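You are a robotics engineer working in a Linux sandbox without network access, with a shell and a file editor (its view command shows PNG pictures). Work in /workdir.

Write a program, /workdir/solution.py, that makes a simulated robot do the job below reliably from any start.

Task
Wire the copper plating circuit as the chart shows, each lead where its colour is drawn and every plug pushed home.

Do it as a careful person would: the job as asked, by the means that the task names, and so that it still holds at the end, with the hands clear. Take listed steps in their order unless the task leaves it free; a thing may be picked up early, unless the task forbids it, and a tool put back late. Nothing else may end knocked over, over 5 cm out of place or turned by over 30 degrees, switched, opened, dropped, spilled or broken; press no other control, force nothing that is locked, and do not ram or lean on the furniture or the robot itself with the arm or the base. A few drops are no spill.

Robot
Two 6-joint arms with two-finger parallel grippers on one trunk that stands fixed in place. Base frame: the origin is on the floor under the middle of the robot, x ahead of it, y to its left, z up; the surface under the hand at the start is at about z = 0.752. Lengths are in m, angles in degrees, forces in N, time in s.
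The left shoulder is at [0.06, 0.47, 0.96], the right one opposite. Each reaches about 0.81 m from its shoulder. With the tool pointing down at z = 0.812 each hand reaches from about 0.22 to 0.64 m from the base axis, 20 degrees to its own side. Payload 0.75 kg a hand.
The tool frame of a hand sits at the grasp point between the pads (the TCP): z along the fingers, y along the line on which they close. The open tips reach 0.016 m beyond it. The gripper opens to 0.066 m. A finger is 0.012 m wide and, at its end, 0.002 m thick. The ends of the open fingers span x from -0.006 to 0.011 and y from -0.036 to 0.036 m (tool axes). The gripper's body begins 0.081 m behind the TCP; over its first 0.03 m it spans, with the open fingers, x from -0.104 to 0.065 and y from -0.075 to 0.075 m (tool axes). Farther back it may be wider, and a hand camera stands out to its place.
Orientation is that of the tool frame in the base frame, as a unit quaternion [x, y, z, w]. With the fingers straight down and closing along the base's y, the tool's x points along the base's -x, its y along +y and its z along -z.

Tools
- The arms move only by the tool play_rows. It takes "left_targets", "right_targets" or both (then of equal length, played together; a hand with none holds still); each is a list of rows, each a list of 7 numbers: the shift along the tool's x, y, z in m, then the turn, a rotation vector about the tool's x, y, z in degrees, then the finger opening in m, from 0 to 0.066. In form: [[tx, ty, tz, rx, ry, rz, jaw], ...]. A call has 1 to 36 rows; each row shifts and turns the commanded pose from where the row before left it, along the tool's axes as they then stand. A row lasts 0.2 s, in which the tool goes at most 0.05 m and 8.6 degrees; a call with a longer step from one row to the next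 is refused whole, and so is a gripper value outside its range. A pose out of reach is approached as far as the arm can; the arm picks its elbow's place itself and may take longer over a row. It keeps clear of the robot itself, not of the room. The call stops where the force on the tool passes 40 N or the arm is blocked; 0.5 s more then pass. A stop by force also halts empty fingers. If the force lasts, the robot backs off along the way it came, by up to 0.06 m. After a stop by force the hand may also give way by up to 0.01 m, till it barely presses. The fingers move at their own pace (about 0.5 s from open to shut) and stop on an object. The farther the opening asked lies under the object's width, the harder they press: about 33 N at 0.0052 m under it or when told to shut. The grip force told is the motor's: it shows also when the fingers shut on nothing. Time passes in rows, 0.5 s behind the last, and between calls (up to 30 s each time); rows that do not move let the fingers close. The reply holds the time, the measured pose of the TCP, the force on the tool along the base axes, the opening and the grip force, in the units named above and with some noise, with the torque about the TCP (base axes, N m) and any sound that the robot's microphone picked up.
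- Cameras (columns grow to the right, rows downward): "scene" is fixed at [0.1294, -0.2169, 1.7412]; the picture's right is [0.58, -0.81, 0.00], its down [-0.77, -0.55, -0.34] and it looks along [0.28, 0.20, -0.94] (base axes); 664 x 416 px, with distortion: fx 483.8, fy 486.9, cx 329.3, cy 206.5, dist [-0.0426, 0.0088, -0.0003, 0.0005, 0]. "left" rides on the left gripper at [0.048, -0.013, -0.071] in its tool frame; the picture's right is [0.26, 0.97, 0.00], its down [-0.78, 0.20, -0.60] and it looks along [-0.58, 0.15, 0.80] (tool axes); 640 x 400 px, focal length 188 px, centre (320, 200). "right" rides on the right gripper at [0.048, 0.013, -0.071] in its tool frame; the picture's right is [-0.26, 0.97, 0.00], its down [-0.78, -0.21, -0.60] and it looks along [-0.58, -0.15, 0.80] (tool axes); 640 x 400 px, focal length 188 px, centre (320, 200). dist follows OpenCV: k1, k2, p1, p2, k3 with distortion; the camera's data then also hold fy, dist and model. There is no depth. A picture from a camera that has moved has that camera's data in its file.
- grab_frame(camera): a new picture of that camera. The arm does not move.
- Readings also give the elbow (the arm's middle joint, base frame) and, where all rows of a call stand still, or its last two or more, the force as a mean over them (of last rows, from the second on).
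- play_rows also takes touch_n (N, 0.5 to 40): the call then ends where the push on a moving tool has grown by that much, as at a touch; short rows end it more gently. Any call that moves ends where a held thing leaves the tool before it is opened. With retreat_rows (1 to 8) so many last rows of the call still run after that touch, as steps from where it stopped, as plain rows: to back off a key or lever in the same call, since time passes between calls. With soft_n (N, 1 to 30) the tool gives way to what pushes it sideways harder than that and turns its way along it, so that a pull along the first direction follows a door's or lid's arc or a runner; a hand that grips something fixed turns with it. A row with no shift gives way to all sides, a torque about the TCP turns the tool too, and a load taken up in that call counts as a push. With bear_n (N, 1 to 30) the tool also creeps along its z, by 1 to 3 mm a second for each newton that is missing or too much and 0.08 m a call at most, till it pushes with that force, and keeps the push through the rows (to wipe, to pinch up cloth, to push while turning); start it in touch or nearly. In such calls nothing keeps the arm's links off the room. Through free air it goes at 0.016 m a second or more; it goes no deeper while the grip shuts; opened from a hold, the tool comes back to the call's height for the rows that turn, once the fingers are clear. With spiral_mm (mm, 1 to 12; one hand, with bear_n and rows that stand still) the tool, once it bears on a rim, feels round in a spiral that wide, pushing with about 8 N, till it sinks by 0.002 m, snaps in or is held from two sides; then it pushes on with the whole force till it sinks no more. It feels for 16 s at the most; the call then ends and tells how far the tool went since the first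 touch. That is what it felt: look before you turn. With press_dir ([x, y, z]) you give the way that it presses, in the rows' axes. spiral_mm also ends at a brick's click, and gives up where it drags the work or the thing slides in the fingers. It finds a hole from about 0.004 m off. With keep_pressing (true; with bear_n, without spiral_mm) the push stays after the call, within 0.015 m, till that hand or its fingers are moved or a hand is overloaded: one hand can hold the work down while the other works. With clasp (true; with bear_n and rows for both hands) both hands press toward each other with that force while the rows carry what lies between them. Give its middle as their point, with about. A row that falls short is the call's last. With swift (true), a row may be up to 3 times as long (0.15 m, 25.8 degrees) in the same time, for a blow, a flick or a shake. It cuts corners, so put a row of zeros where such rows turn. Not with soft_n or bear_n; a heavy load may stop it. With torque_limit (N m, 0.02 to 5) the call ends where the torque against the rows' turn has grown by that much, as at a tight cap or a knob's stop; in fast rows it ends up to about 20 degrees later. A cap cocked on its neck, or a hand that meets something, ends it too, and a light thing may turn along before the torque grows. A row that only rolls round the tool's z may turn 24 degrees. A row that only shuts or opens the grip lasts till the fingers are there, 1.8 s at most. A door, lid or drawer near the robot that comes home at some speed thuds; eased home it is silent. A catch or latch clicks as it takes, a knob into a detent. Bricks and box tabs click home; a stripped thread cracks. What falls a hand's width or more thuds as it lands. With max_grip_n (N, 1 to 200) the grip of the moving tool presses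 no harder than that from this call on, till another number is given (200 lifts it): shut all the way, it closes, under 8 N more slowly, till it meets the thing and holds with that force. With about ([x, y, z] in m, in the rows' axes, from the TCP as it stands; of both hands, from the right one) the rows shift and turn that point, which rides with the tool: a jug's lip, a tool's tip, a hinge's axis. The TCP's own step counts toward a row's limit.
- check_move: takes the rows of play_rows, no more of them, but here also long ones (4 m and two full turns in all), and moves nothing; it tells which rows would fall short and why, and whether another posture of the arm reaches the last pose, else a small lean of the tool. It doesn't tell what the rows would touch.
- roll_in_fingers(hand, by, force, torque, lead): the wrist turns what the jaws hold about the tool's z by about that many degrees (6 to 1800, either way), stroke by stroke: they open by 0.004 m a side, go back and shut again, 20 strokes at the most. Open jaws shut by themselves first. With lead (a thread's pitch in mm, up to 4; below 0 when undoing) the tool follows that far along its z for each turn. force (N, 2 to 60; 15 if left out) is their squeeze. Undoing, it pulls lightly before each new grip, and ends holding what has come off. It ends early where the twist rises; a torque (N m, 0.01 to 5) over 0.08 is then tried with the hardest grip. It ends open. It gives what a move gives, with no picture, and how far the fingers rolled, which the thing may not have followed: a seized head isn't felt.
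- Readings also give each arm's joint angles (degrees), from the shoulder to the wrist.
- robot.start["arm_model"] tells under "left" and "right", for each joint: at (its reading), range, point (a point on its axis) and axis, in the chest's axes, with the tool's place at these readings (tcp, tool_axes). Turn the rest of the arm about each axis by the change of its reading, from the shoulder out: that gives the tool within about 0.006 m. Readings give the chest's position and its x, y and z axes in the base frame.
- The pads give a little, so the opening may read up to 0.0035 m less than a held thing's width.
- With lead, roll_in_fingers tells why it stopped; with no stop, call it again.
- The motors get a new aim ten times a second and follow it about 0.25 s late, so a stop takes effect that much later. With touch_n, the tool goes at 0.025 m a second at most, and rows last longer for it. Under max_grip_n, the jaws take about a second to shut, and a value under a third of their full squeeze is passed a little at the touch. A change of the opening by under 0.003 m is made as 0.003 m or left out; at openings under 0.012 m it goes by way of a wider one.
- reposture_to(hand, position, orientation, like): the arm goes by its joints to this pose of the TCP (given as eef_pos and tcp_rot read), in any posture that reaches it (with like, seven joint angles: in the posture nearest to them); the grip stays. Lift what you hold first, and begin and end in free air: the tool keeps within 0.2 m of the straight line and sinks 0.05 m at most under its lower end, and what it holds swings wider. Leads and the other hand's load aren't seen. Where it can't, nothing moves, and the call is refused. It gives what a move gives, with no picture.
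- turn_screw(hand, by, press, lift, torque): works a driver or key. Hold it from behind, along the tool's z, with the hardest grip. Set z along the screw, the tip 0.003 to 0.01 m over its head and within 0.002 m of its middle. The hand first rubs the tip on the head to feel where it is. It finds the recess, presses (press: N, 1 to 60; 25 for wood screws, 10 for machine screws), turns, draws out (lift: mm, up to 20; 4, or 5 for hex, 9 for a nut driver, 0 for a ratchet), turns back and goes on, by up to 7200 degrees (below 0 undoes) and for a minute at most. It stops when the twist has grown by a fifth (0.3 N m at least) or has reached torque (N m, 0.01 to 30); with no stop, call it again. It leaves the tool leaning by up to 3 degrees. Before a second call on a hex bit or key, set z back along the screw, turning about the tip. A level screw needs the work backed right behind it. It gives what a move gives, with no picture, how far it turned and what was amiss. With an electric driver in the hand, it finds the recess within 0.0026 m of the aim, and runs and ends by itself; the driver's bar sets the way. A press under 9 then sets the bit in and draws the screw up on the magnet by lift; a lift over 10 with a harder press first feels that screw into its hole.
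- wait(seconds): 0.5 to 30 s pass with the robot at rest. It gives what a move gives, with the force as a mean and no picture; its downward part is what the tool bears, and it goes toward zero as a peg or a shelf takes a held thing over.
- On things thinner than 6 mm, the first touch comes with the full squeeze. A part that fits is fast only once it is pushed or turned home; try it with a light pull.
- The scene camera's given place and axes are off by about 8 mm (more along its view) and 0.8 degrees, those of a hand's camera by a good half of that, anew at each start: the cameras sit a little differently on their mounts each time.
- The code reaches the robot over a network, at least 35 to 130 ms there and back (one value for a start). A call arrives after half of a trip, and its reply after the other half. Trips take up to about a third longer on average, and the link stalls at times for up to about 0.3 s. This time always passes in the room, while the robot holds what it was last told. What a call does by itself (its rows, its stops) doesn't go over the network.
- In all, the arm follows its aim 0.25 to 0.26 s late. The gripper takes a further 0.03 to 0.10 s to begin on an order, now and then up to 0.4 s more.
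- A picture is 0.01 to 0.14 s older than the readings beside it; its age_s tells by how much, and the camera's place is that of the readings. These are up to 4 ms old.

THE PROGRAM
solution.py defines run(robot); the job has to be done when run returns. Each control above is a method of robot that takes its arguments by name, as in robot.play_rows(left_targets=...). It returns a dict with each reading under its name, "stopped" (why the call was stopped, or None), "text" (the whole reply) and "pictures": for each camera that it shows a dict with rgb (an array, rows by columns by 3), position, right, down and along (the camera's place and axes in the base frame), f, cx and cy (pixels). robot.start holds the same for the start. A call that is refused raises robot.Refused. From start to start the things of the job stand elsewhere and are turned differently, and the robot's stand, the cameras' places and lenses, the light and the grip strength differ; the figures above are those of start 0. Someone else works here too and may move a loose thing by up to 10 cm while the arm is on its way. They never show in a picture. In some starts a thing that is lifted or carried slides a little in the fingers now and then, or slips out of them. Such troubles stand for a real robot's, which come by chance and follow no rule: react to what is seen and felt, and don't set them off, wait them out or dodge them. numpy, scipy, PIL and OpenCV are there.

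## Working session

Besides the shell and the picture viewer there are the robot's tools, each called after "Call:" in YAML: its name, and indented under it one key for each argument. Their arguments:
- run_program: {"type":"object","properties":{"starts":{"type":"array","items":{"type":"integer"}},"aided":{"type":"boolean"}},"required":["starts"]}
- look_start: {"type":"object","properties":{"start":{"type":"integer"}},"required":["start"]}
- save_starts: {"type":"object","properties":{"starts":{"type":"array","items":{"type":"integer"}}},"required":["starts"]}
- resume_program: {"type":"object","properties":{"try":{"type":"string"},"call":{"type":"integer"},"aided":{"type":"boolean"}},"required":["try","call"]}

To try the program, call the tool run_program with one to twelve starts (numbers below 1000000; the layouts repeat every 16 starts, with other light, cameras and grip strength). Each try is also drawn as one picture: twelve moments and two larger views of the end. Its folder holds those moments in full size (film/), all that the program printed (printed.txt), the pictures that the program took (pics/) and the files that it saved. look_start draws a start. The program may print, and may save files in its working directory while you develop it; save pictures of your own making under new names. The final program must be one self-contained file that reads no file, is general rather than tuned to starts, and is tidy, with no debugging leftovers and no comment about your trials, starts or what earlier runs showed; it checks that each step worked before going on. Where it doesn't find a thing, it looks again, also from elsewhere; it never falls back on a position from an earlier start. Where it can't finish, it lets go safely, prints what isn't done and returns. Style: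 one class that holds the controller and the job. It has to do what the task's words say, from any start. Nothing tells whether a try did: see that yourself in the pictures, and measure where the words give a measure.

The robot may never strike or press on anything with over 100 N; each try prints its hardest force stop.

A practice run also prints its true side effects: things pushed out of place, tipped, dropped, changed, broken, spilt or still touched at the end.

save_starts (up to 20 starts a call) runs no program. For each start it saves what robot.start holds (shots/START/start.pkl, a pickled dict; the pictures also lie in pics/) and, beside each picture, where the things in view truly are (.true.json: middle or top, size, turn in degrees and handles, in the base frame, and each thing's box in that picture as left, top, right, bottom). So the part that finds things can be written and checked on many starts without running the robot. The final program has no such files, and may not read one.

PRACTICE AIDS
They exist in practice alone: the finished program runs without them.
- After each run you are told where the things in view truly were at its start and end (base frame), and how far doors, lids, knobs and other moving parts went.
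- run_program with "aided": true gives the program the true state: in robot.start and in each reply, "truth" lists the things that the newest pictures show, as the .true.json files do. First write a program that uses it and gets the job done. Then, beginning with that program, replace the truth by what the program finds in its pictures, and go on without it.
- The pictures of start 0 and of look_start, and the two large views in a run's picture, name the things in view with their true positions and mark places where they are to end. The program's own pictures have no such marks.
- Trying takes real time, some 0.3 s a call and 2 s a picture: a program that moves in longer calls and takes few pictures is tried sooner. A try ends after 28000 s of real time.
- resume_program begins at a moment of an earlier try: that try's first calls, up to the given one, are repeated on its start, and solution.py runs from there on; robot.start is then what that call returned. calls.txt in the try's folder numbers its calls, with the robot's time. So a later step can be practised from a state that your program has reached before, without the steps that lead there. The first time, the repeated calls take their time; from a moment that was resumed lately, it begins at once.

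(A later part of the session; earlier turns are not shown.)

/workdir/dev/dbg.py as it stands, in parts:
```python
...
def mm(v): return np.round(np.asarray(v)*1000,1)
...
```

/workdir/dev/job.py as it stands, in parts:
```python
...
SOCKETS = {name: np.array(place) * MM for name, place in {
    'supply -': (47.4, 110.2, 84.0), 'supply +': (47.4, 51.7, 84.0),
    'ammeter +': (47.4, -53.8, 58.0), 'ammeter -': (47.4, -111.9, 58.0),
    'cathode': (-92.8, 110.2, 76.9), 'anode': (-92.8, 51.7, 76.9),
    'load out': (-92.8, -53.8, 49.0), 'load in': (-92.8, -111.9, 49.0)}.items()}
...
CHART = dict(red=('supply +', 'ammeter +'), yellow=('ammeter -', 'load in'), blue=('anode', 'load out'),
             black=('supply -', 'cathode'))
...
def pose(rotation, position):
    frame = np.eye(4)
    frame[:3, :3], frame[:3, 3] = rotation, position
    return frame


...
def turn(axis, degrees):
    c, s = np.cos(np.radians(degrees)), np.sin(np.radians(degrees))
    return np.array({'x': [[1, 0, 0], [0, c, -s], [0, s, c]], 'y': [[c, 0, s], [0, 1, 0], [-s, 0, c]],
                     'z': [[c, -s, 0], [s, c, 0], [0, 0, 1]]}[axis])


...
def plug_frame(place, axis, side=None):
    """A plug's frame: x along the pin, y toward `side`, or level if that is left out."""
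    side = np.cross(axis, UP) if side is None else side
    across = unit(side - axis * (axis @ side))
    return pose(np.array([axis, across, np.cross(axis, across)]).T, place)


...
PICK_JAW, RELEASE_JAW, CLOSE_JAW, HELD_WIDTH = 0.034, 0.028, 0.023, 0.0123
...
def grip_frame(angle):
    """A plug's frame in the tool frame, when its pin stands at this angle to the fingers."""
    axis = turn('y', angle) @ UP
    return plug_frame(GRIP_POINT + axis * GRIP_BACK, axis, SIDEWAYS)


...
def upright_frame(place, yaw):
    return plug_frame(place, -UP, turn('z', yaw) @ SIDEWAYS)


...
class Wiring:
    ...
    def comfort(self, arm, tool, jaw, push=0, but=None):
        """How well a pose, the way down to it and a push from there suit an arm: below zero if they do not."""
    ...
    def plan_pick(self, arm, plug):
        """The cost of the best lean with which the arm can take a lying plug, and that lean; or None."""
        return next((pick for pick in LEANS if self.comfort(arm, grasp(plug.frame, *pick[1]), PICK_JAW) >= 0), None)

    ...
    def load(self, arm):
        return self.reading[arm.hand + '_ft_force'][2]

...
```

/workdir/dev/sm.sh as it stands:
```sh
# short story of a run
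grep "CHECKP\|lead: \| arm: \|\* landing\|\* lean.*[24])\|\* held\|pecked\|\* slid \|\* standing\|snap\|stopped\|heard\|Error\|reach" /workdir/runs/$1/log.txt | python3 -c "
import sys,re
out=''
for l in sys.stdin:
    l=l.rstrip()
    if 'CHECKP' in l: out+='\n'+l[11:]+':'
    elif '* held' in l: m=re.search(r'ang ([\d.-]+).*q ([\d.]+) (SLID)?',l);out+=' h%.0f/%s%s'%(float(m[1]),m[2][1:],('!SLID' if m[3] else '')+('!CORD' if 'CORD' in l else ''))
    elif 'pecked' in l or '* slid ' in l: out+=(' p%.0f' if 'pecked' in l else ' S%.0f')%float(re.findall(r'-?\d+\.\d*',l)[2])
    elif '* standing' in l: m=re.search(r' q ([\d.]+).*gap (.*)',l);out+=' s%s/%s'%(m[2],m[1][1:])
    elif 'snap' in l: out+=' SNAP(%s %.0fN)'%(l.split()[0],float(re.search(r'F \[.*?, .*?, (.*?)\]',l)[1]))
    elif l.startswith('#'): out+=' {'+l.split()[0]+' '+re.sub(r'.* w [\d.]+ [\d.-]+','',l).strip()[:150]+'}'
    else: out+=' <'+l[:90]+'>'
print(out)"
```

```bash
cd /workdir; python3 - <<'E'
import cv2,glob,numpy as np
f=sorted(glob.glob('runs/052_start209/film/*'))[-1]
print(cv2.imread(f).shape, cv2.imread('runs/052_start209/film.png').shape)
E
for r in 033_start168 039_start194 039_start190 034_start182 028_start168; do echo $r; sh dev/sm.sh $r | cut -c1-900; done
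```

```text
(400, 640, 3) (1000, 1280, 3)
033_start168

red 6: h53/.65 <  * landing [-70. 240.   0.]> h55/.56 h56/.57 h57/.57 p0 h56/.55 p-4 SNAP(#59 12N) s0.6/.61
red 63: h53/.65 h52/.51 h52/.50 h55/.46 p0 h54/.50 p-5 SNAP(#99 16N) s0.6/.60
yellow 103: h54/.66 <  * landing [ -70. -250.    0.]> h53/.53 h52/.50 h52/.51 p-0 h64/.53!SLID p1 h65/.54 p1 h64/.55 p1 h64/.55 p-5 SNAP(#172 20N) s0.4/.73
yellow 176: h52/.64 h52/.36 h52/.39 h51/.41 p1 h52/.42 p-4 SNAP(#210 17N) s0.5/.54
blue 214: h53/.50 h57/.55 h59/.56 h61/.57 p-0 h60/.47 p-4 SNAP(#251 9N) s0.7/.49
blue 255: h61/.63 h63/.47!CORD h63/.48 h61/.50 p-1 h60/.43 p-5 SNAP(#290 12N) s1.1/.53
black 294: h53/.70 <  * landing [ -70. -250.    0.]> h55/.63 h56/.60 h56/.59 p1 h55/.61 p-5 s7.8/.76
black 338: s7.2/.58 s7.9/.58 h52/.64 h52/.59 h51/.55!CORD h51/.52!CORD h51/.59 h51/.60 h51/.54!CORD h52/.56!CORD h54/.50!CORD h55/.47!CORD h52/.58 h50/.53 h48/.54!CORD p0 h51/.47!CORD p-5 SNAP(#391 15N) s0.8/.70
black 395: h78/.64 h52/.73 h52/.67 h53/.65 h53/.65 p1 h52/.65 p-5 SNAP(#442 14N) s-0.4/.67
red 451: s1.5/.54 s1.5/.58 s1.4/.59
039_start194

red 6: h54/.68 <  * landing [-70. 240.   0.]> h55/.60 h55/.62 h54/.61 p-5 SNAP(#50 20N) s0.7/.64
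red 54: h54/.51!SLID h54/.55 h58/.51 h59/.53 p-5 SNAP(#84 14N) s1.0/.68
yellow 88: h70/.67 h70/.53!SLID h57/.67!SLID h62/.59!SLID <  * landing [ -70. -230.    0.]> h59/.61 h56/.64 h55/.65 p1 h56/.57 p0 h58/.51 p-1 h58/.51 p-1 h56/.45 p-3 h38/.48!SLID h39/.45 h38/.52 h35/.51 p-1 h36/.49 p-2 h34/.46 p-2 h34/.45 p-5 s-1.7/.07
yellow 256: s-3.0/.12 s-0.5/.04 <yellow lead: the plug is no longer in ammeter ->
yellow 261: h53/.54 <  * landing [ -70. -230.    0.]> h53/.50 h53/.52 h53/.53 p-5 SNAP(#293 13N) s0.7/.67
yellow 297: h49/.49 h49/.49 h48/.48 h47/.44 p-6 SNAP(#331 27N) s-0.1/.42
blue 335: h54/.59 <  * landing [-70. 250.   0.]> h54/.56 h54/.55 h54/.51 p-5 SNAP(#369 14N) s1.2/.49
blue 373: h77/.61 h52/.59 h53/.56 h52/.53 h52/.49 p-5 SNAP(#412 14N) s1.4/.61
black 416: h54/.72 h55/.70 h54/.66 h54/.63 p-7 s10.3/.83
black 450: s8.9/.58 s10.5/.63 h52/.71 h53/.61 h52/.64 h52/.67!CORD h51/.63 h51/.63 h51/.62!CORD h51/.64 h50/.59!CORD h50/.60!CORD h53/.58 h53/.60!CORD h53/.58!CORD p-4 SNAP(#498 16N) s0.6/.57
black 502: h84/.69 h54/.74!SLID <black lead: the fingers did not get the plug>
black 535: h53/.71 h53/.64 h53/.64 h53/.63 p-6 SNAP(#567 14N) s1.3/.77
yellow 576: s1.9/.39 s2.9/.34 s0.7/.44
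039_start190

red 6: h54/.64 <  * landing [-70. 240.   0.]> h55/.46 h56/.48 h57/.51 p-6 s7.4/.77
red 41: s8.8/.65 s7.4/.68 h52/.49 h50/.37 h53/.44 h56/.45 p0 h55/.42 p1 h55/.41 p-6 SNAP(#95 20N) s1.0/.60
red 99: h77/.68 h53/.54 h52/.52 h52/.52 h53/.57 p-5 SNAP(#140 15N) s0.6/.63
yellow 144: h57/.53 <  * landing [ -60. -300.    0.]> h57/.55 h56/.52 h58/.54 p-5 SNAP(#176 12N) s0.6/.66
yellow 180: h53/.61 h53/.59 h53/.55 h53/.52 p-6 SNAP(#208 13N) s1.1/.59
blue 212: h54/.54 <  * landing [-70. 250.   0.]> h56/.39 h57/.35!CORD h55/.41!CORD h57/.43 h57/.41 h57/.42 p-5 s9.1/.51
blue 254: s9.1/.47 s9.1/.48 h50/.49 h48/.47 h47/.41 h47/.36 p-6 SNAP(#280 16N) s1.4/.41
blue 284: h74/.61 h62/.60!SLID h63/.40 h63/.41 h62/.41 p0 h62/.43 p-8 SNAP(#337 13N) s0.6/.63
black 341: h55/.68 h57/.56 h58/.57!CORD h58/.57 p-5 SNAP(#371 12N) s-0.2/.79
black 375: h67/.65 h55/.63 h58/.59 h59/.63 h58/.65 p-10 SNAP(#421 16N) s-1.3/.65
034_start182

red 6: h65/.61 <  * landing [-70. 220.   0.]> h65/.49 h64/.51 h65/.55 p0 h66/.52 S-9 s7.3/.66
red 43: s8.8/.68 s7.9/.72 h52/.50 h53/.58 h54/.60 h54/.61 p1 h53/.48 S-6 SNAP(#71 12N) s0.6/.63
red 75: h81/.62 h53/.59 h53/.51 h52/.56 h52/.55 p-0 h52/.49 S-4 SNAP(#117 20N) s1.8/.61
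yellow 121: h54/.64 <  * landing [ -70. -250.    0.]> h54/.67 h54/.63 h55/.62 p1 h54/.53 p-5 SNAP(#161 19N) s0.6/.69
yellow 165: h54/.63 h55/.56 h56/.64 h56/.59 p-0 h56/.61 S-1 h56/.54 p-0 h56/.62 S-5 SNAP(#211 13N) s0.7/.62
blue 215: h54/.51 h54/.32!CORD h53/.31!CORD h54/.35 p0 h52/.36 S-4 SNAP(#249 15N) s1.0/.44
blue 253: h66/.62 h67/.41 h67/.38 h67/.36 p0 h66/.38 p-5 SNAP(#291 17N) s0.7/.59
black 295: h63/.69 h56/.69 h56/.65 h57/.66 h57/.67 p-1 h58/.70 p1 h57/.74 p1 h57/.72 S-2 h57/.66 p1 h56/.70 S1 h54/.70 p0 h52/.72 p-4 SNAP(#412 28N) s0.3/.81
black 416: h70/.64 h51/.70 h51/.60 h51/.59 h50/.60 p-1 h50/.63 p-5 SNAP(#478 20N) s-0.2/.65
028_start168

red 6: h53/.66 <  * landing [-70. 240.   0.]> h54/.57 h58/.62 h58/.60 p-4 SNAP(#38 14N) s0.6/.63
red 42: h54/.66 h54/.46 h56/.44 h58/.47 p-5 SNAP(#73 15N) s0.7/.60
yellow 77: h54/.67 <  * landing [ -70. -250.    0.]> h55/.51 h56/.52 h58/.52 p2 p2 p-4 SNAP(#120 14N) s1.1/.68
yellow 124: h53/.65 h52/.40 h53/.45 h53/.48 p-5 SNAP(#151 11N) s0.7/.57
blue 155: h54/.50 h54/.57 h54/.55 h54/.53 p-5 SNAP(#189 16N) s1.4/.45
blue 193: h61/.62 h63/.46!CORD h63/.47 h61/.50 p-5 SNAP(#222 12N) s0.8/.55
black 226: h53/.71 h53/.61 h54/.60 h53/.62 p1 p1 p2 p1 h54/.61 p1 p1 p1 p1 h54/.62 p2 p1 p2 p2 h54/.59 p1 p-5 s8.2/.85
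black 328: s7.6/.62 s8.1/.59 h54/.66 h54/.62 h54/.63 h54/.66!CORD h55/.62 h57/.63 h56/.60 p-1 p-6 SNAP(#374 28N) s2.9/.76
black 378: h77/.72!SLID h52/.71!SLID h50/.66 h50/.65 h51/.69 p2 p2 p2 p2 h52/.61 p2 p-4 s9.3/.68
black 453: s8.7/.67 s5.5/.53 SNAP(#465 15N) s0.3/.58
```

View /workdir/runs/052_start209/film.png

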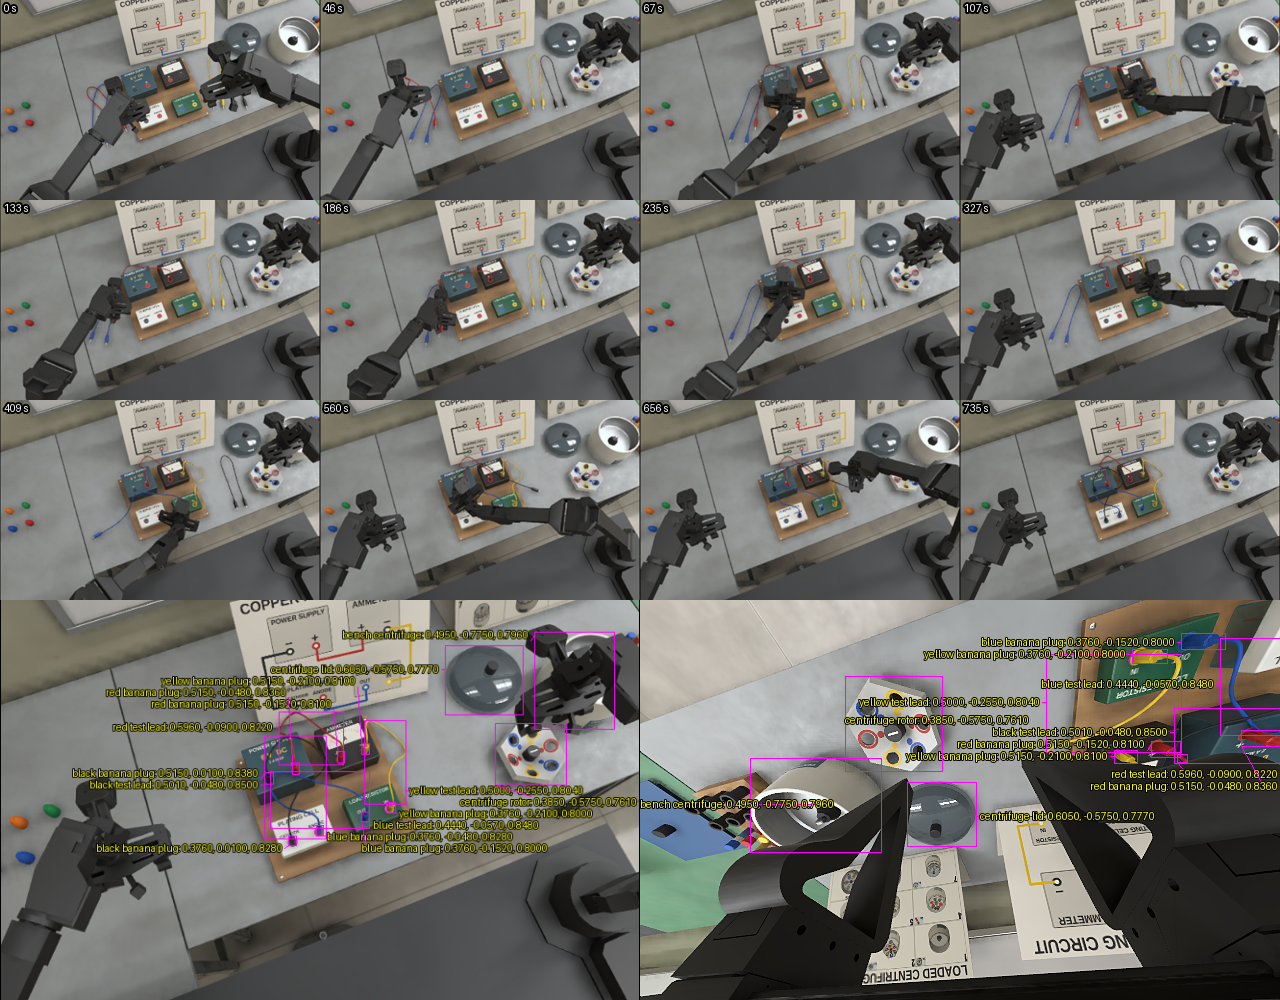

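```bash
cd /workdir; python3 - <<'E'
import cv2,glob,numpy as np
ims=[]
for d in sorted(glob.glob('runs/052_*'))+sorted(glob.glob('runs/039_*')):
    f=sorted(glob.glob(d+'/film/*'))[-1]
    im=cv2.imread(f)
    hsv=cv2.cvtColor(im,cv2.COLOR_BGR2HSV)
    m=((hsv[...,0]>8)&(hsv[...,0]<20)&(hsv[...,1]>90)&(hsv[...,2]>80)).astype(np.uint8)
    m=cv2.morphologyEx(m,cv2.MORPH_CLOSE,np.ones((25,25)))
    n,lab,st,ce=cv2.connectedComponentsWithStats(m)
    k=1+st[1:,4].argmax(); x,y=ce[k].astype(int); y-=20
    x=np.clip(x,100,540);y=np.clip(y,90,310)
    c=cv2.resize(im[y-90:y+90,x-100:x+100],None,fx=2,fy=2,interpolation=cv2.INTER_CUBIC)
    c=(255*(c/255.)**0.7).astype(np.uint8)
    cv2.putText(c,d[-3:],(5,22),0,.7,(255,0,255),2);ims.append(c)
cv2.imwrite('view/a.png',np.vstack([np.hstack(ims[i:i+4]) for i in range(0,12,4)]))
cv2.imwrite('view/b.png',np.vstack([np.hstack(ims[i:i+4]) for i in range(12,20,4)]))
E
```

```text
(no output)
```

View /workdir/view/a.png

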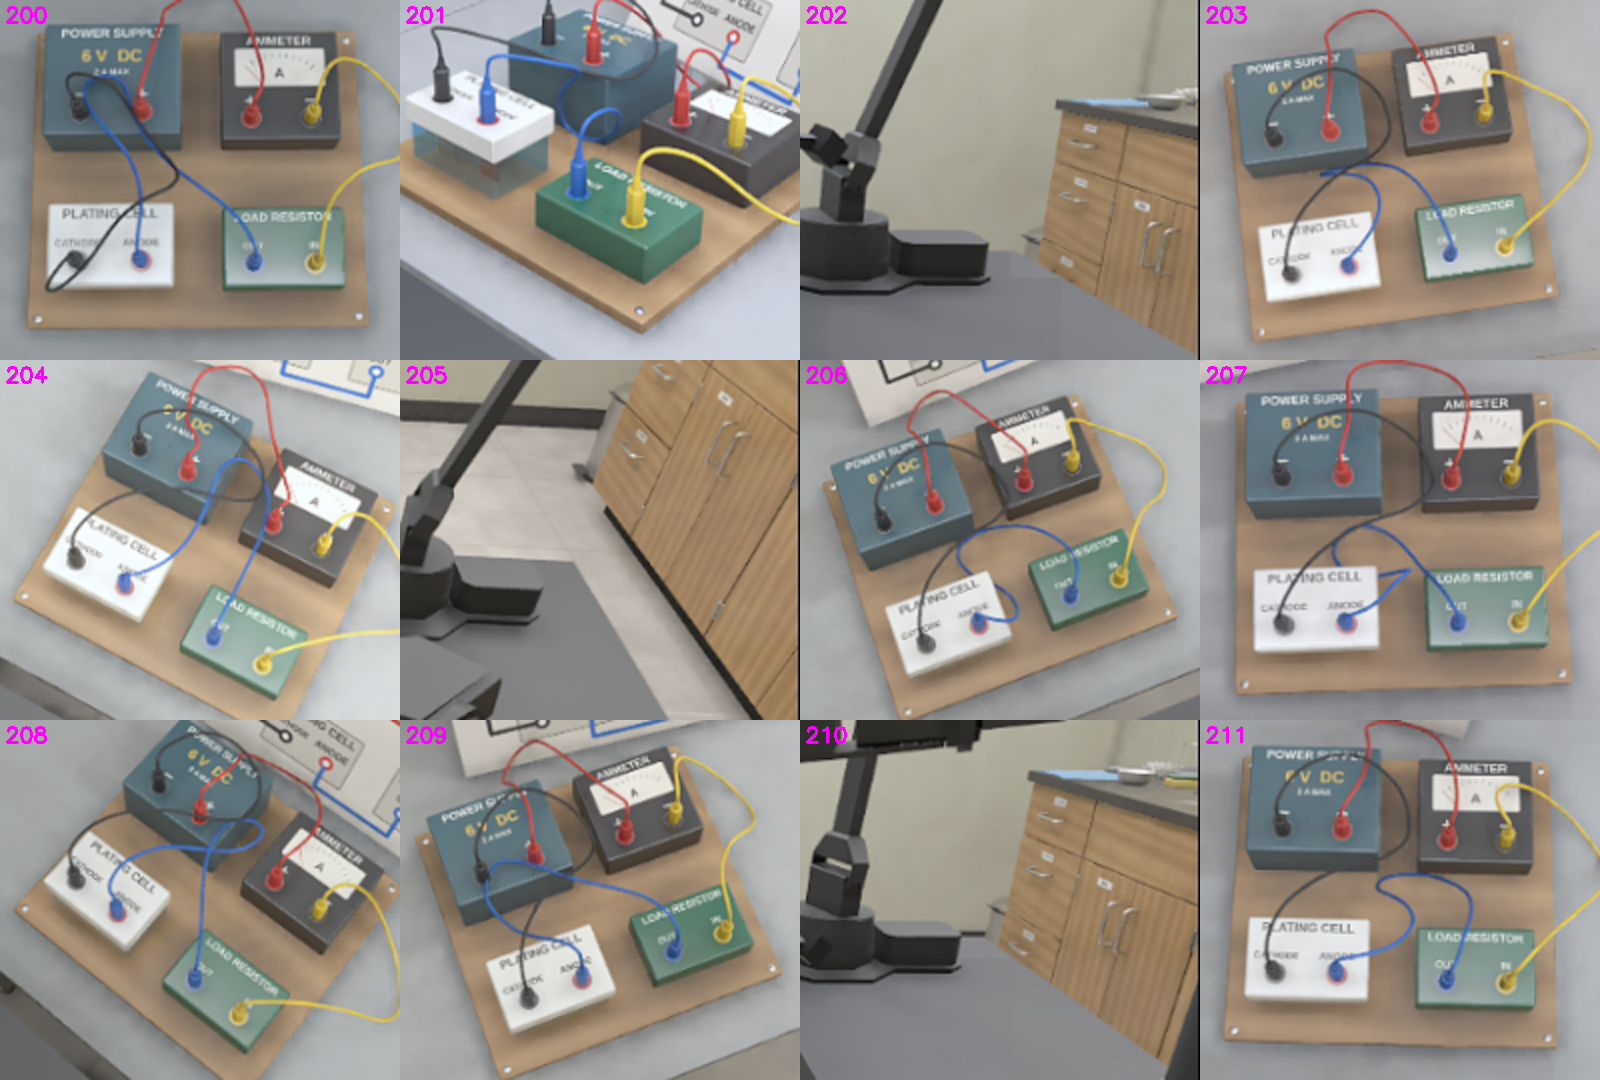

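```bash
cd /workdir; grep -l layouts.pkl dev/*.py; cat $(grep -l layouts.pkl dev/*.py | tail -1) | head -60; python3 -c "
import pickle;L=pickle.load(open('dev/layouts.pkl','rb'));print(type(L),len(L));print(L[list(L)[0]] if isinstance(L,dict) else L[0])"; cat dev/dbg.py
```

```text
dev/ev.py
dev/t14.py
dev/t15.py
import sys,pickle; sys.path.insert(0,'/workdir/dev')
from dbg import *
L=pickle.load(open('/workdir/dev/layouts.pkl','rb'))
def rate(hand,B,tool,w,standing):
    q=inverse(hand,shifted(tool,B));q2=inverse(hand,shifted(tool,B+[0,0,.06]))
    return clearance(apply(tool,hand_points(hand,w)),standing),min(joint_margin(q),joint_margin(q2)),q
if __name__=='__main__':
  for s,l in L.items():
    B=l['B'];out=[]
    for t in sorted(l['things'],key=lambda t:t['name']):
        if 'plug' not in t['name']: continue
        a=turn('z',t['yaw']+90)@[-1,0,0.];p=np.array(t['centre'])-B+a*.0115;p[2]=.0065
        hand='left' if p[1]>0 else 'right'
        for ang in range(53,91,4):
            c,m,q=rate(hand,B,plug_frame(p,a)@inv(grip_frame(ang)),PICK_JAW,[])
            if c>.004 and m>5: break
        out.append('%s %d c%.0f m%.0f'%(t['name'][:3],ang,c*1e3,m))
    print(s,mm(B[:2]),' | '.join(out))
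  seen=set()
  for s,l in L.items():
    B=np.round(l['B']/.01)*.01;B[1]=round(B[1]/.05)*.05
    if tuple(B) in seen: continue
    seen.add(tuple(B));print(s,B*1000)
    standing=[]
    for col in('black','red','blue','yellow'):
      for name in CHART[col]:
        row=[]
        for hand in SIDE:
            ok=[]
            for yaw in range(-90,91,5):
                c,m,q=rate(hand,B,upright_frame(SOCKETS[name],yaw)@inv(grip_frame(55)),RELEASE_JAW,standing)
                if c>.004 and m>5: ok.append((min(c*1e3,15)+min(m,20),yaw,c,m,q))
            if ok: b=max(ok,key=lambda o:o[0]);row.append('%s yaw %3d (%d..%d) c%.0f m%.0f %s'%(hand,b[1],ok[0][1],ok[-1][1],b[2]*1e3,b[3],np.round(b[4]).astype(int)))
            else: row.append(hand+' -')
        print('   %-10s %-75s %s'%(name,*row));standing.append(name)
<class 'dict'> 16
{'B': array([ 0.41868773, -0.05024444,  0.74      ]), 'things': [{'name': 'red test lead', 'centre': [0.518, 0.173, 0.742], 'corners': [[0.396, 0.171, 0.747], [0.616, 0.145, 0.742], [0.618, 0.174, 0.742], [0.41, 0.213, 0.747]], 'top_z': 0.747, 'box': [289, 160, 336, 226]}, {'name': 'red banana plug', 'centre': [0.385, 0.221, 0.747], 'size': [0.013, 0.013, 0.057], 'yaw': -108.0, 'tilt': 90, 'foot_top_z': [0.74, 0.753], 'box': [335, 152, 352, 171]}, {'name': 'red banana plug', 'centre': [0.371, 0.179, 0.747], 'size': [0.013, 0.013, 0.057], 'yaw': -108.0, 'tilt': 90, 'foot_top_z': [0.74, 0.753], 'box': [321, 141, 337, 161]}, {'name': 'yellow test lead', 'centre': [0.406, -0.293, 0.743], 'corners': [[0.287, -0.303, 0.747], [0.504, -0.318, 0.742], [0.51, -0.292, 0.742], [0.292, -0.259, 0.747]], 'top_z': 0.747, 'box': [54, 13, 118, 147]}, {'name': 'yellow banana plug', 'centre': [0.265, -0.257, 0.747], 'size': [0.013, 0.013, 0.057], 'yaw': -96.0, 'tilt':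 90, 'foot_top_z': [0.74, 0.753], 'box': [77, 0, 95, 30]}, {'name': 'yellow banana plug', 'centre': [0.261, -0.3, 0.747], 'size': [0.013, 0.013, 0.057], 'yaw': -96.0, 'tilt': 90, 'foot_top_z': [0.74, 0.753], 'box': [45, 0, 60, 15]}, {'name': 'blue test lead', 'centre': [0.387, 0.25, 0.742], 'corners': [[0.294, 0.171, 0.747], [0.309, 0.164, 0.745], [0.469, 0.306, 0.742], [0.441, 0.328, 0.742]], 'top_z': 0.747, 'box': [330, 116, 376, 198]}, {'name': 'blue banana plug', 'centre': [0.298, 0.222, 0.747], 'size': [0.013, 0.013, 0.057], 'yaw': -126.0, 'tilt': 90, 'foot_top_z': [0.74, 0.753], 'box': [347, 117, 372, 135]}, {'name': 'blue banana plug', 'centre': [0.272, 0.187, 0.747], 'size': [0.013, 0.013, 0.057], 'yaw': -126.0, 'tilt': 90, 'foot_top_z': [0.74, 0.753], 'box': [336, 97, 362, 117]}, {'name': 'black test lead', 'centre': [0.563, -0.408, 0.742], 'corners': [[0.44, -0.419, 0.747], [0.666, -0.424, 0.742], [0.663, -0.397, 0.742], [0.453, -0.377, 0.747]], 'top_z': 0.747, 'box': [18, 94, 73, 155]}, {'name': 'black banana plug', 'centre': [0.427, -0.37, 0.747], 'size': [0.013, 0.013, 0.057], 'yaw': -106.0, 'tilt': 90, 'foot_top_z': [0.74, 0.753], 'box': [41, 79, 55, 109]}, {'name': 'black banana plug', 'centre': [0.415, -0.412, 0.747], 'size': [0.013, 0.013, 0.057], 'yaw': -106.0, 'tilt': 90, 'foot_top_z': [0.74, 0.753], 'box': [8, 63, 25, 95]}, {'name': 'wiring chart', 'centre': [0.696, -0.11, 0.873], 'size': [0.42, 0.193, 0.265], 'yaw': -90.0, 'tilt': 0, 'foot_top_z': [0.74, 1.005], 'box': [52, 213, 277, 341]}]}
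import sys,pickle,time,glob; sys.path.insert(0,'/workdir/dev')
from job import *
np.set_printoptions(precision=1,suppress=True,linewidth=200)
def mm(v): return np.round(np.asarray(v)*1000,1)
class Tap:
    def __init__(s,robot): s.r=robot;s.start=robot.start;s.Refused=robot.Refused;s.n=0;s.pic=None
    def __getattr__(s,name):
        def call(**kw):
            s.n+=1;o=getattr(s.r,name)(**kw)
            if name=='grab_frame': s.pic=o['pictures'][kw['camera']];s.truth=o.get('truth')
            return o
        return call
class Debug(Wiring):
    verbose=True;limit=900
    def __init__(s,robot):
        super().__init__(Tap(robot));s.views=[];s.hist=[]
    def note(s,*w):
        out=[]
        for x in w:
            if isinstance(x,SimpleNamespace) and hasattr(x,'place'): x=show(x)+(' gap %.1f'%(x.gap*1e3) if hasattr(x,'gap') else '')
            elif isinstance(x,SimpleNamespace):
                a=x.frame[:3,0];x='%s %s ang %.1f lean %.1f q %.2f'%(x.lead.colour,mm(x.frame[:3,3]),np.degrees(np.arctan2(a[0],a[2])),np.degrees(a[1]),getattr(x,'quality',0))
            elif isinstance(x,np.ndarray) and not(w[0]=='press' and x is w[-1]): x=mm(x)
            out.append(x)
        if not w[0]: return
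        if w[0] in('press','peck'):
            h=s.hist[-1];r=h['r'];out+=['lag',h['q']-h['qc'],'F',r[h['hand']+'_ft_force'],r[h['hand']+'_gripper_width']]
        print('  *',*out)
    def attempt(s,step,*a):
        def go(x):
            try: step(x)
            except (ValueError,IndexError): import traceback;print('Error',traceback.format_exc());raise
        return super().attempt(go,*a)
    def bear_down(s,*a,**k):
        v,s.verbose=s.verbose,False
        try: return super().bear_down(*a,**k)
        finally: s.verbose=v
    def next_step(s,colour):
        if s.robot.n>s.limit: raise KeyError('limit')
        s.checkpoint(colour.colour);return super().next_step(colour)
    def checkpoint(s,name):
        print('CHECKPOINT',name,s.robot.n)
        pickle.dump({k:v for k,v in vars(s).items() if k not in('robot','views','hist','reading','errors','failures') and not callable(v)},open('state_%d.pkl'%s.robot.n,'wb'))
    def play(s,arm,commands,**kw):
        err=None
        try: super().play(arm,commands,**kw)
        except RuntimeError as e: err=e
        ok=err is None;h=arm.hand;r=s.reading
        s.hist.append(dict(n=s.robot.n,hand=h,command=arm.command,q=s.joints(arm),qc=inverse(h,arm.command),tool=s.tool(arm),r={k:v for k,v in r.items() if k not in('pictures','truth')}))
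        extra=[l for l in r['text'].split('\n') if not l.startswith(('left_','right_','chest','clock')) and 'joints allow' not in l]
        if s.verbose or extra or not ok: print('#%d'%s.robot.n,h,len(commands),'t',r['clock'],'at',mm(s.tool(arm)[:3,3]),'lag',np.round(s.joints(arm)-inverse(h,arm.command),1),'F',r[h+'_ft_force'],'w',r[h+'_gripper_width'],r[h+'_finger_force'],kw or '',r['stopped'] or '',extra or '')
        if err: raise err
    def move(s,arm,*tools,**kw):
        ok=super().move(arm,*tools,**kw)
        if s.verbose>1: print('     miss',mm(s.tool(arm)[:3,3]-tools[-1][:3,3]),np.degrees(untwist(s.tool(arm)@inv(tools[-1]))[3:]),'q',np.round(s.joints(arm)))
        return ok
    def look(s,arm,*a,**k):
        v=super().look(arm,*a,**k);f=v.fit
        print('#%d'%s.robot.n,'look',len(s.views),arm.hand,v.anchored,f and 'q %.2f n %d s %.1f %s %s'%(f.quality,0,f.surprise,mm(f.twist[:3]),np.degrees(f.twist[3:])))
        v.index=len(s.views);v.tool=v.camera@inv(arm.mount)
        if s.robot.truth:
            B=s.calibration(arm,np.zeros(6),arm.errors)[0][:3,3];B=np.array([.4185 if B[0]<.443 else .4685,round(B[1]/.05)*.05,.74])
            near=[t for t in s.robot.truth if 'plug' in t['name'] and norm(np.array(t['centre'])-B-v.tool[:3,3])<.09]
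            print('       truth',' | '.join('%s %s yaw %d tilt %d'%(t['name'][:3],mm(np.array(t['centre'])-B),t['yaw']+90,t['tilt']) for t in near),'; tool pitch %.1f'%np.degrees(np.arccos(-v.tool[2,2])),
               ('held centre %s'%mm(apply(v.tool@arm.held.frame,[-.0115,0,0])) if arm.held else ''))
        s.views.append(dict(pic=s.robot.pic,truth=s.robot.truth,hand=arm.hand,camera=v.camera,mount=arm.mount,width=s.width(arm),call=s.robot.n,anchored=v.anchored,held=arm.held and dict(colour=arm.held.lead.colour,frame=arm.held.frame),standing=set(s.standing),model=s.tool(arm)))
        return v
    def save(s): pickle.dump(s.views,open('views.pkl','wb'));pickle.dump(s.hist,open('hist.pkl','wb'))
def restore(d):
    v=make_view(d['pic']);v.camera=d['camera'];v.tool=d['camera']@inv(d['mount']);mask_fingers(v,d['mount'],d['width']);v.light=table_colour(v);return v
def show(p):
    if not hasattr(p,'quality'): return str(p)
    return '%s %s yaw %.1f pitch %.1f q %.2f sh %.2f like %.2f'%(p.colour,mm(p.place),np.degrees(np.arctan2(-p.axis[1],-p.axis[0])),np.degrees(np.arcsin(p.axis[2])),p.quality,p.shown,getattr(p,'likeness',0))

def harness(robot,resume=None,go=None):
    import traceback,builtins
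    out=sys.stdout;sys.stdout=open('log.txt','w');c=Debug(robot);t=time.time()
    try:
        if resume:
            vars(c).update(pickle.load(open(glob.glob('/workdir/runs/%s/state_%d.pkl'%resume)[0],'rb')));c.robot.n=resume[1];c.start=lambda:True
        (go or Debug.wire)(c)
    except Exception as e: print(traceback.format_exc());out.write('CRASH '+repr(e)[:150])
    finally:
        vars(c).pop('start',None);c.save();sys.stdout.close();sys.stdout=out
        L=open('log.txt').read().split('\n')
        print(' home %d, calls %d, clock %.0f, real %.0f'%(len(c.home),c.robot.n,c.reading['clock'],time.time()-t),[l[:70] for l in L if ' lead: ' in l or ' arm: ' in l][:5])
def midway(c,run,call):
    """puts the controller into the state of holding a plug at a look of an earlier try"""
    d=[d for d in pickle.load(open('/workdir/runs/%s/views.pkl'%run,'rb')) if d['call']==call][0]
    H=[h for h in pickle.load(open('/workdir/runs/%s/hist.pkl'%run,'rb')) if h['n']<call]
    for a in c.arms: a.command=[h for h in H if h['hand']==a.hand][-1]['command']
    arm=[a for a in c.arms if a.hand==d['hand']][0];c.standing=set(d['standing']);c.home&=c.standing;c.robot.n=call;arm.jaw=0
    arm.held=SimpleNamespace(lead=[l for l in c.leads if l.colour==d['held']['colour']][0],frame=d['held']['frame'],views=[],socket=None)
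    return arm
```

```bash
cd /workdir; cat > dev/t67.py <<'E'
import sys,pickle; sys.path.insert(0,'/workdir/dev')
from dbg import *
L=pickle.load(open('/workdir/dev/layouts.pkl','rb'))
class R: 
    start=pickle.load(open('/workdir/shots/1000/start.pkl','rb'));Refused=KeyError
c=Wiring(R)
def rate(arm,name,ang):
    g=grip_frame(ang)
    sc={yaw:c.comfort(arm,upright_frame(SOCKETS[name],yaw)@inv(g),RELEASE_JAW,1,name) for yaw in range(-70,71,5)}
    ok=[y for y in sc if sc[y]>=0]
    return '%d..%d %.1f'%(ok[0],ok[-1],max(sc.values())) if ok else '-'
seen=set()
for s,l in L.items():
    B=np.round(l['B']/.01)*.01;B[1]=round(B[1]/.05)*.05
    for a in c.arms: a.board=pose(np.eye(3),l['B'])
    ang={}
    for order in (('red','yellow','blue','black'),('red','yellow','black','blue')):
        c.standing=set();out=[]
        for col in order:
            for t in l['things']:
                if t['name']==col+' banana plug' and col in('blue','black'):
                    a=turn('z',t['yaw']+90)@[-1,0,0.];p=np.array(t['centre'])-l['B']+a*.0115;p[2]=.0065
                    pk=c.plan_pick(c.arms[int(p[1]<0)],SimpleNamespace(frame=plug_frame(p,a)))
                    out.append('%s y%d %s'%(col,p[1]*1e3,pk and pk[1]))
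            c.standing|=set(CHART[col])
        print(s,mm(l['B'][:2]),out)
    if tuple(B) in seen: continue
    seen.add(tuple(B))
    for order in (('red','yellow','blue','black'),('red','yellow','black','blue')):
        c.standing={*CHART['red'],*CHART['yellow']}
        for col in order[2:]:
            for name in CHART[col]:
                other=[n for n in CHART[col] if n!=name]
                st=c.standing;c.standing=st|(set(other) if name in('anode','cathode') else set())
                print('      %-9s'%name,' | '.join('%s '%a.hand+' ; '.join('%-13s'%rate(a,name,g) for g in(53,56,62)) for a in c.arms));c.standing=st
            c.standing|=set(CHART[col])
        print()
E
time python3 dev/t67.py
```

```text
0 [418.7 -50.2] ['blue y279 (53, 0)', 'blue y244 (53, 12)', 'black y-316 (53, 0)', 'black y-358 (81, 0)']
0 [418.7 -50.2] ['black y-316 (53, 0)', 'black y-358 (81, 0)', 'blue y279 (53, 0)', 'blue y244 (53, 12)']
      anode     left -40..30 1.2   ; -45..25 1.1   ; -45..20 0.9   | right -25..40 1.2   ; -25..45 1.1   ; -20..45 0.9  
      load out  left -45..-10 0.8  ; -45..-15 0.7  ; -35..-35 0.2  | right -55..35 0.8   ; -55..30 0.7   ; -35..-35 0.2 
      supply -  left -70..30 1.3   ; -70..30 1.3   ; -70..25 1.3   | right 5..35 1.1     ; 5..35 1.1     ; 10..35 0.4   
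      cathode   left -40..35 1.3   ; -70..35 1.2   ; -35..35 0.9   | right -5..35 1.0    ; -5..35 1.0    ; -5..35 0.9   

      supply -  left -70..30 1.3   ; -70..30 1.3   ; -70..25 1.3   | right 5..35 1.1     ; 5..35 1.1     ; 10..35 0.4   
      cathode   left -40..50 1.3   ; -70..45 1.2   ; -35..40 0.9   | right -5..45 1.2    ; -5..45 1.1    ; -5..50 0.9   
      anode     left -35..30 1.1   ; -35..25 1.0   ; -35..20 0.9   | right -25..40 1.2   ; -25..45 1.1   ; -20..45 0.9  
      load out  left -45..-10 0.8  ; -45..-15 0.7  ; -35..-35 0.2  | right -55..35 0.8   ; -55..30 0.7   ; -35..-35 0.2 

1 [ 468.4 -100.7] ['blue y344 (53, 0)', 'blue y296 (53, 0)', 'black y-289 (53, 0)', 'black y-333 (53, 0)']
1 [ 468.4 -100.7] ['black y-289 (53, 0)', 'black y-333 (53, 0)', 'blue y344 (53, 0)', 'blue y296 (53, 0)']
      anode     left -40..5 1.3    ; -40..5 1.3    ; -45..5 1.3    | right -40..70 1.3   ; -40..70 1.3   ; -35..70 1.3  
      load out  left -45..-40 0.4  ; -45..-40 0.3  ; -             | right -55..25 1.3   ; -55..20 1.3   ; -35..10 0.9  
      supply -  left -70..5 1.3    ; -70..5 1.3    ; -70..5 1.2    | right 0..25 1.2     ; 0..25 1.2     ; 0..30 0.4    
      cathode   left -35..25 1.3   ; -40..25 1.3   ; -70..20 1.3   | right -20..35 1.3   ; -20..35 1.3   ; -15..35 1.3  

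      supply -  left -70..5 1.3    ; -70..5 1.3    ; -70..5 1.2    | right 0..25 1.2     ; 0..25 1.2     ; 0..30 0.4    
      cathode   left -35..25 1.3   ; -40..25 1.3   ; -70..20 1.3   | right -20..35 1.3   ; -20..40 1.3   ; -15..70 1.3  
      anode     left -35..5 1.3    ; -35..5 1.3    ; -35..5 1.3    | right -35..70 1.3   ; -35..70 1.3   ; -35..70 1.3  
      load out  left -45..-40 0.4  ; -45..-40 0.3  ; -             | right -55..25 1.3   ; -55..20 1.3   ; -35..10 0.9  

2 [468.4  -0.5] ['blue y335 (53, 0)', 'blue y295 (53, 0)', 'black y-274 (53, 0)', 'black y-318 (53, 0)']
2 [468.4  -0.5] ['black y-274 (53, 0)', 'black y-318 (53, 0)', 'blue y335 (53, 0)', 'blue y295 (53, 0)']
      anode     left -70..40 1.3   ; -70..40 1.3   ; -70..35 1.3   | right -5..40 1.3    ; -5..40 1.3    ; -5..45 1.3   
      load out  left -40..0 1.3    ; -40..0 1.3    ; -35..-5 0.9   | right -35..35 1.3   ; -35..35 1.3   ; -30..30 0.9  
      supply -  left -70..35 1.3   ; -70..35 1.3   ; -70..35 1.3   | right -             ; -             ; -            
      cathode   left -70..35 1.3   ; -70..35 1.3   ; -70..35 1.3   | right 15..35 0.9    ; 15..35 1.0    ; 15..35 1.0   

      supply -  left -70..35 1.3   ; -70..35 1.3   ; -70..35 1.3   | right -             ; -             ; -            
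      cathode   left -70..60 1.3   ; -70..60 1.3   ; -70..55 1.3   | right 15..40 1.1    ; 15..40 1.1    ; 15..45 1.1   
      anode     left -35..40 1.3   ; -35..40 1.3   ; -35..35 1.3   | right -5..40 1.3    ; -5..40 1.3    ; -5..45 1.3   
      load out  left -40..0 1.3    ; -40..0 1.3    ; -35..-5 0.9   | right -35..35 1.3   ; -35..35 1.3   ; -30..30 0.9  

3 [418.7 -49.6] ['blue y324 (53, 0)', 'blue y278 (53, 0)', 'black y-287 (61, 0)', 'black y-330 (65, 0)']
3 [418.7 -49.6] ['black y-287 (61, 0)', 'black y-330 (65, 0)', 'blue y324 (53, 0)', 'blue y278 (53, 0)']
4 [418.2 -50.4] ['blue y326 (53, 0)', 'blue y283 (53, 0)', 'black y-320 (61, 0)', 'black y-362 (81, 0)']
4 [418.2 -50.4] ['black y-320 (61, 0)', 'black y-362 (81, 0)', 'blue y326 (53, 0)', 'blue y283 (53, 0)']
5 [418.5  -0. ] ['blue y348 (53, 0)', 'blue y298 (53, 0)', 'black y-296 (57, 0)', 'black y-335 (69, 0)']
5 [418.5  -0. ] ['black y-296 (57, 0)', 'black y-335 (69, 0)', 'blue y348 (53, 0)', 'blue y298 (53, 0)']
      anode     left -40..45 1.3   ; -70..45 1.2   ; -40..40 0.9   | right -10..45 1.2   ; -10..45 1.1   ; -5..50 0.9   
      load out  left -45..5 0.8    ; -45..5 0.7    ; -35..-35 0.2  | right -45..35 0.7   ; -40..35 0.6   ; -35..35 0.1  
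      supply -  left -70..35 1.3   ; -70..35 1.3   ; -70..35 1.3   | right 25..35 0.4    ; 25..35 0.5    ; 25..35 0.3   
      cathode   left -70..35 1.3   ; -70..35 1.2   ; -30..35 0.9   | right 10..35 1.0    ; 10..35 1.0    ; 10..35 0.8   

      supply -  left -70..35 1.3   ; -70..35 1.3   ; -70..35 1.3   | right 25..35 0.4    ; 25..35 0.5    ; 25..35 0.3   
      cathode   left -70..70 1.3   ; -70..65 1.2   ; -30..60 0.9   | right 10..45 1.3    ; 10..45 1.1    ; 10..50 0.9   
      anode     left -35..45 1.3   ; -35..45 1.2   ; -35..40 0.9   | right -10..45 1.2   ; -10..45 1.1   ; -5..50 0.9   
      load out  left -45..5 0.8    ; -45..5 0.7    ; -35..-35 0.2  | right -45..35 0.7   ; -40..35 0.6   ; -35..35 0.1  

6 [ 468.6 -100.5] ['blue y327 (53, 0)', 'blue y286 (53, 0)', 'black y-275 (65, 0)', 'black y-316 (57, 0)']
6 [ 468.6 -100.5] ['black y-275 (65, 0)', 'black y-316 (57, 0)', 'blue y327 (53, 0)', 'blue y286 (53, 0)']
7 [419.1 -99.1] ['blue y249 (57, 0)', 'blue y211 (77, 0)', 'black y-329 (53, 0)', 'black y-368 (53, 0)']
7 [419.1 -99.1] ['black y-329 (53, 0)', 'black y-368 (53, 0)', 'blue y249 (57, 0)', 'blue y211 (77, 0)']
      anode     left -45..10 1.2   ; -45..10 1.1   ; -50..5 0.9    | right -45..40 1.3   ; -40..70 1.3   ; -35..40 0.9  
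      load out  left -45..-30 0.5  ; -45..-30 0.5  ; -35..-35 0.1  | right -55..25 0.8   ; -55..20 0.7   ; -35..-35 0.3 
      supply -  left -70..15 1.3   ; -70..15 1.3   ; -70..15 1.0   | right -10..30 1.3   ; -10..30 1.3   ; -5..35 0.4   
      cathode   left -40..30 1.2   ; -45..30 1.1   ; -45..25 0.9   | right -25..35 1.1   ; -20..35 1.0   ; -20..35 0.9  

      supply -  left -70..15 1.3   ; -70..15 1.3   ; -70..15 1.0   | right -10..30 1.3   ; -10..30 1.3   ; -5..35 0.4   
      cathode   left -40..30 1.2   ; -45..30 1.1   ; -45..25 0.9   | right -25..40 1.2   ; -20..45 1.1   ; -20..45 0.9  
      anode     left -35..10 1.1   ; -35..10 1.0   ; -35..5 0.9    | right -35..40 1.3   ; -35..70 1.3   ; -35..40 0.9  
      load out  left -45..-30 0.5  ; -45..-30 0.5  ; -35..-35 0.1  | right -55..25 0.8   ; -55..20 0.7   ; -35..-35 0.3 

8 [468.1   0.2] ['blue y333 (53, 0)', 'blue y290 (53, 0)', 'black y-328 (53, 0)', 'black y-372 (61, 12)']
8 [468.1   0.2] ['black y-328 (53, 0)', 'black y-372 (61, 12)', 'blue y333 (53, 0)', 'blue y290 (53, 0)']
9 [468.2  53.2] ['blue y350 (53, 0)', 'blue y307 (53, 0)', 'black y-278 (53, 0)', 'black y-318 (53, 0)']
9 [468.2  53.2] ['black y-278 (53, 0)', 'black y-318 (53, 0)', 'blue y350 (53, 0)', 'blue y307 (53, 0)']
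      anode     left -70..60 1.3   ; -70..55 1.3   ; -70..50 1.3   | right 10..40 1.1    ; 15..40 1.1    ; 15..45 1.2   
      load out  left -35..20 1.3   ; -70..15 1.3   ; -35..15 0.9   | right -20..35 1.3   ; -15..35 1.3   ; -15..35 0.9  
      supply -  left -70..35 1.3   ; -70..35 1.3   ; -70..35 1.3   | right -             ; -             ; -            
      cathode   left -70..35 1.3   ; -70..35 1.3   ; -70..35 1.3   | right 35..35 0.2    ; 35..35 0.2    ; 35..35 0.2   

      supply -  left -70..35 1.3   ; -70..35 1.3   ; -70..35 1.3   | right -             ; -             ; -            
      cathode   left -70..70 1.3   ; -70..70 1.3   ; -70..70 1.3   | right 35..45 0.6    ; 35..45 0.6    ; 35..45 0.5   
      anode     left -30..60 1.3   ; -35..55 1.3   ; -30..50 1.3   | right 10..40 1.1    ; 15..40 1.1    ; 15..45 1.2   
      load out  left -35..20 1.3   ; -70..15 1.3   ; -35..15 0.9   | right -20..35 1.3   ; -15..35 1.3   ; -15..35 0.9  

10 [ 417.4 -100.2] ['blue y309 (53, 0)', 'blue y266 (53, 0)', 'black y-287 (53, 0)', 'black y-329 (53, 0)']
10 [ 417.4 -100.2] ['black y-287 (53, 0)', 'black y-329 (53, 0)', 'blue y309 (53, 0)', 'blue y266 (53, 0)']
11 [418.8 -50. ] ['blue y344 (53, 0)', 'blue y303 (61, 0)', 'black y-221 (53, 0)', 'black y-265 (53, 0)']
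11 [418.8 -50. ] ['black y-221 (53, 0)', 'black y-265 (53, 0)', 'blue y344 (53, 0)', 'blue y303 (61, 0)']
12 [ 418.5 -151.6] ['blue y320 (53, 0)', 'blue y276 (53, 0)', 'black y-318 (65, 0)', 'black y-357 (81, 0)']
12 [ 418.5 -151.6] ['black y-318 (65, 0)', 'black y-357 (81, 0)', 'blue y320 (53, 0)', 'blue y276 (53, 0)']
      anode     left -45..-5 1.3   ; -45..-5 1.1   ; -50..-10 0.9  | right -65..70 1.3   ; -60..70 1.2   ; -55..30 0.9  
      load out  left -             ; -             ; -             | right -55..10 0.8   ; -55..5 0.7    ; -35..-35 0.2 
      supply -  left -70..0 1.2    ; -70..0 1.2    ; -70..0 0.6    | right -25..25 1.3   ; -25..30 1.3   ; -20..35 0.5  
      cathode   left -45..15 1.2   ; -45..10 1.1   ; -50..10 0.9   | right -45..35 1.3   ; -40..35 1.2   ; -35..35 0.9  

      supply -  left -70..0 1.2    ; -70..0 1.2    ; -70..0 0.6    | right -25..25 1.3   ; -25..30 1.3   ; -20..35 0.5  
      cathode   left -45..15 1.2   ; -45..10 1.1   ; -50..10 0.9   | right -45..40 1.3   ; -40..70 1.2   ; -35..40 0.9  
      anode     left -35..-5 1.0   ; -35..-5 1.0   ; -35..-10 0.9  | right -35..70 1.3   ; -35..70 1.2   ; -35..30 0.9  
      load out  left -             ; -             ; -             | right -55..10 0.8   ; -55..5 0.7    ; -35..-35 0.2 

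13 [ 418.1 -150.5] ['blue y349 (53, 0)', 'blue y305 (53, 0)', 'black y-223 (53, 0)', 'black y-267 (53, 0)']
13 [ 418.1 -150.5] ['black y-223 (53, 0)', 'black y-267 (53, 0)', 'blue y349 (53, 0)', 'blue y305 (53, 0)']
14 [ 418.8 -149.6] ['blue y322 (53, 0)', 'blue y284 (53, 0)', 'black y-219 (53, 0)', 'black y-262 (53, 0)']
14 [ 418.8 -149.6] ['black y-219 (53, 0)', 'black y-262 (53, 0)', 'blue y322 (53, 0)', 'blue y284 (53, 0)']
15 [418.7 -49.6] ['blue y245 (53, 0)', 'blue y201 (77, 0)', 'black y-224 (53, 0)', 'black y-262 (53, 0)']
15 [418.7 -49.6] ['black y-224 (53, 0)', 'black y-262 (53, 0)', 'blue y245 (53, 0)', 'blue y201 (77, 0)']
real	0m11.534s
user	0m9.687s
sys	0m0.823s
```

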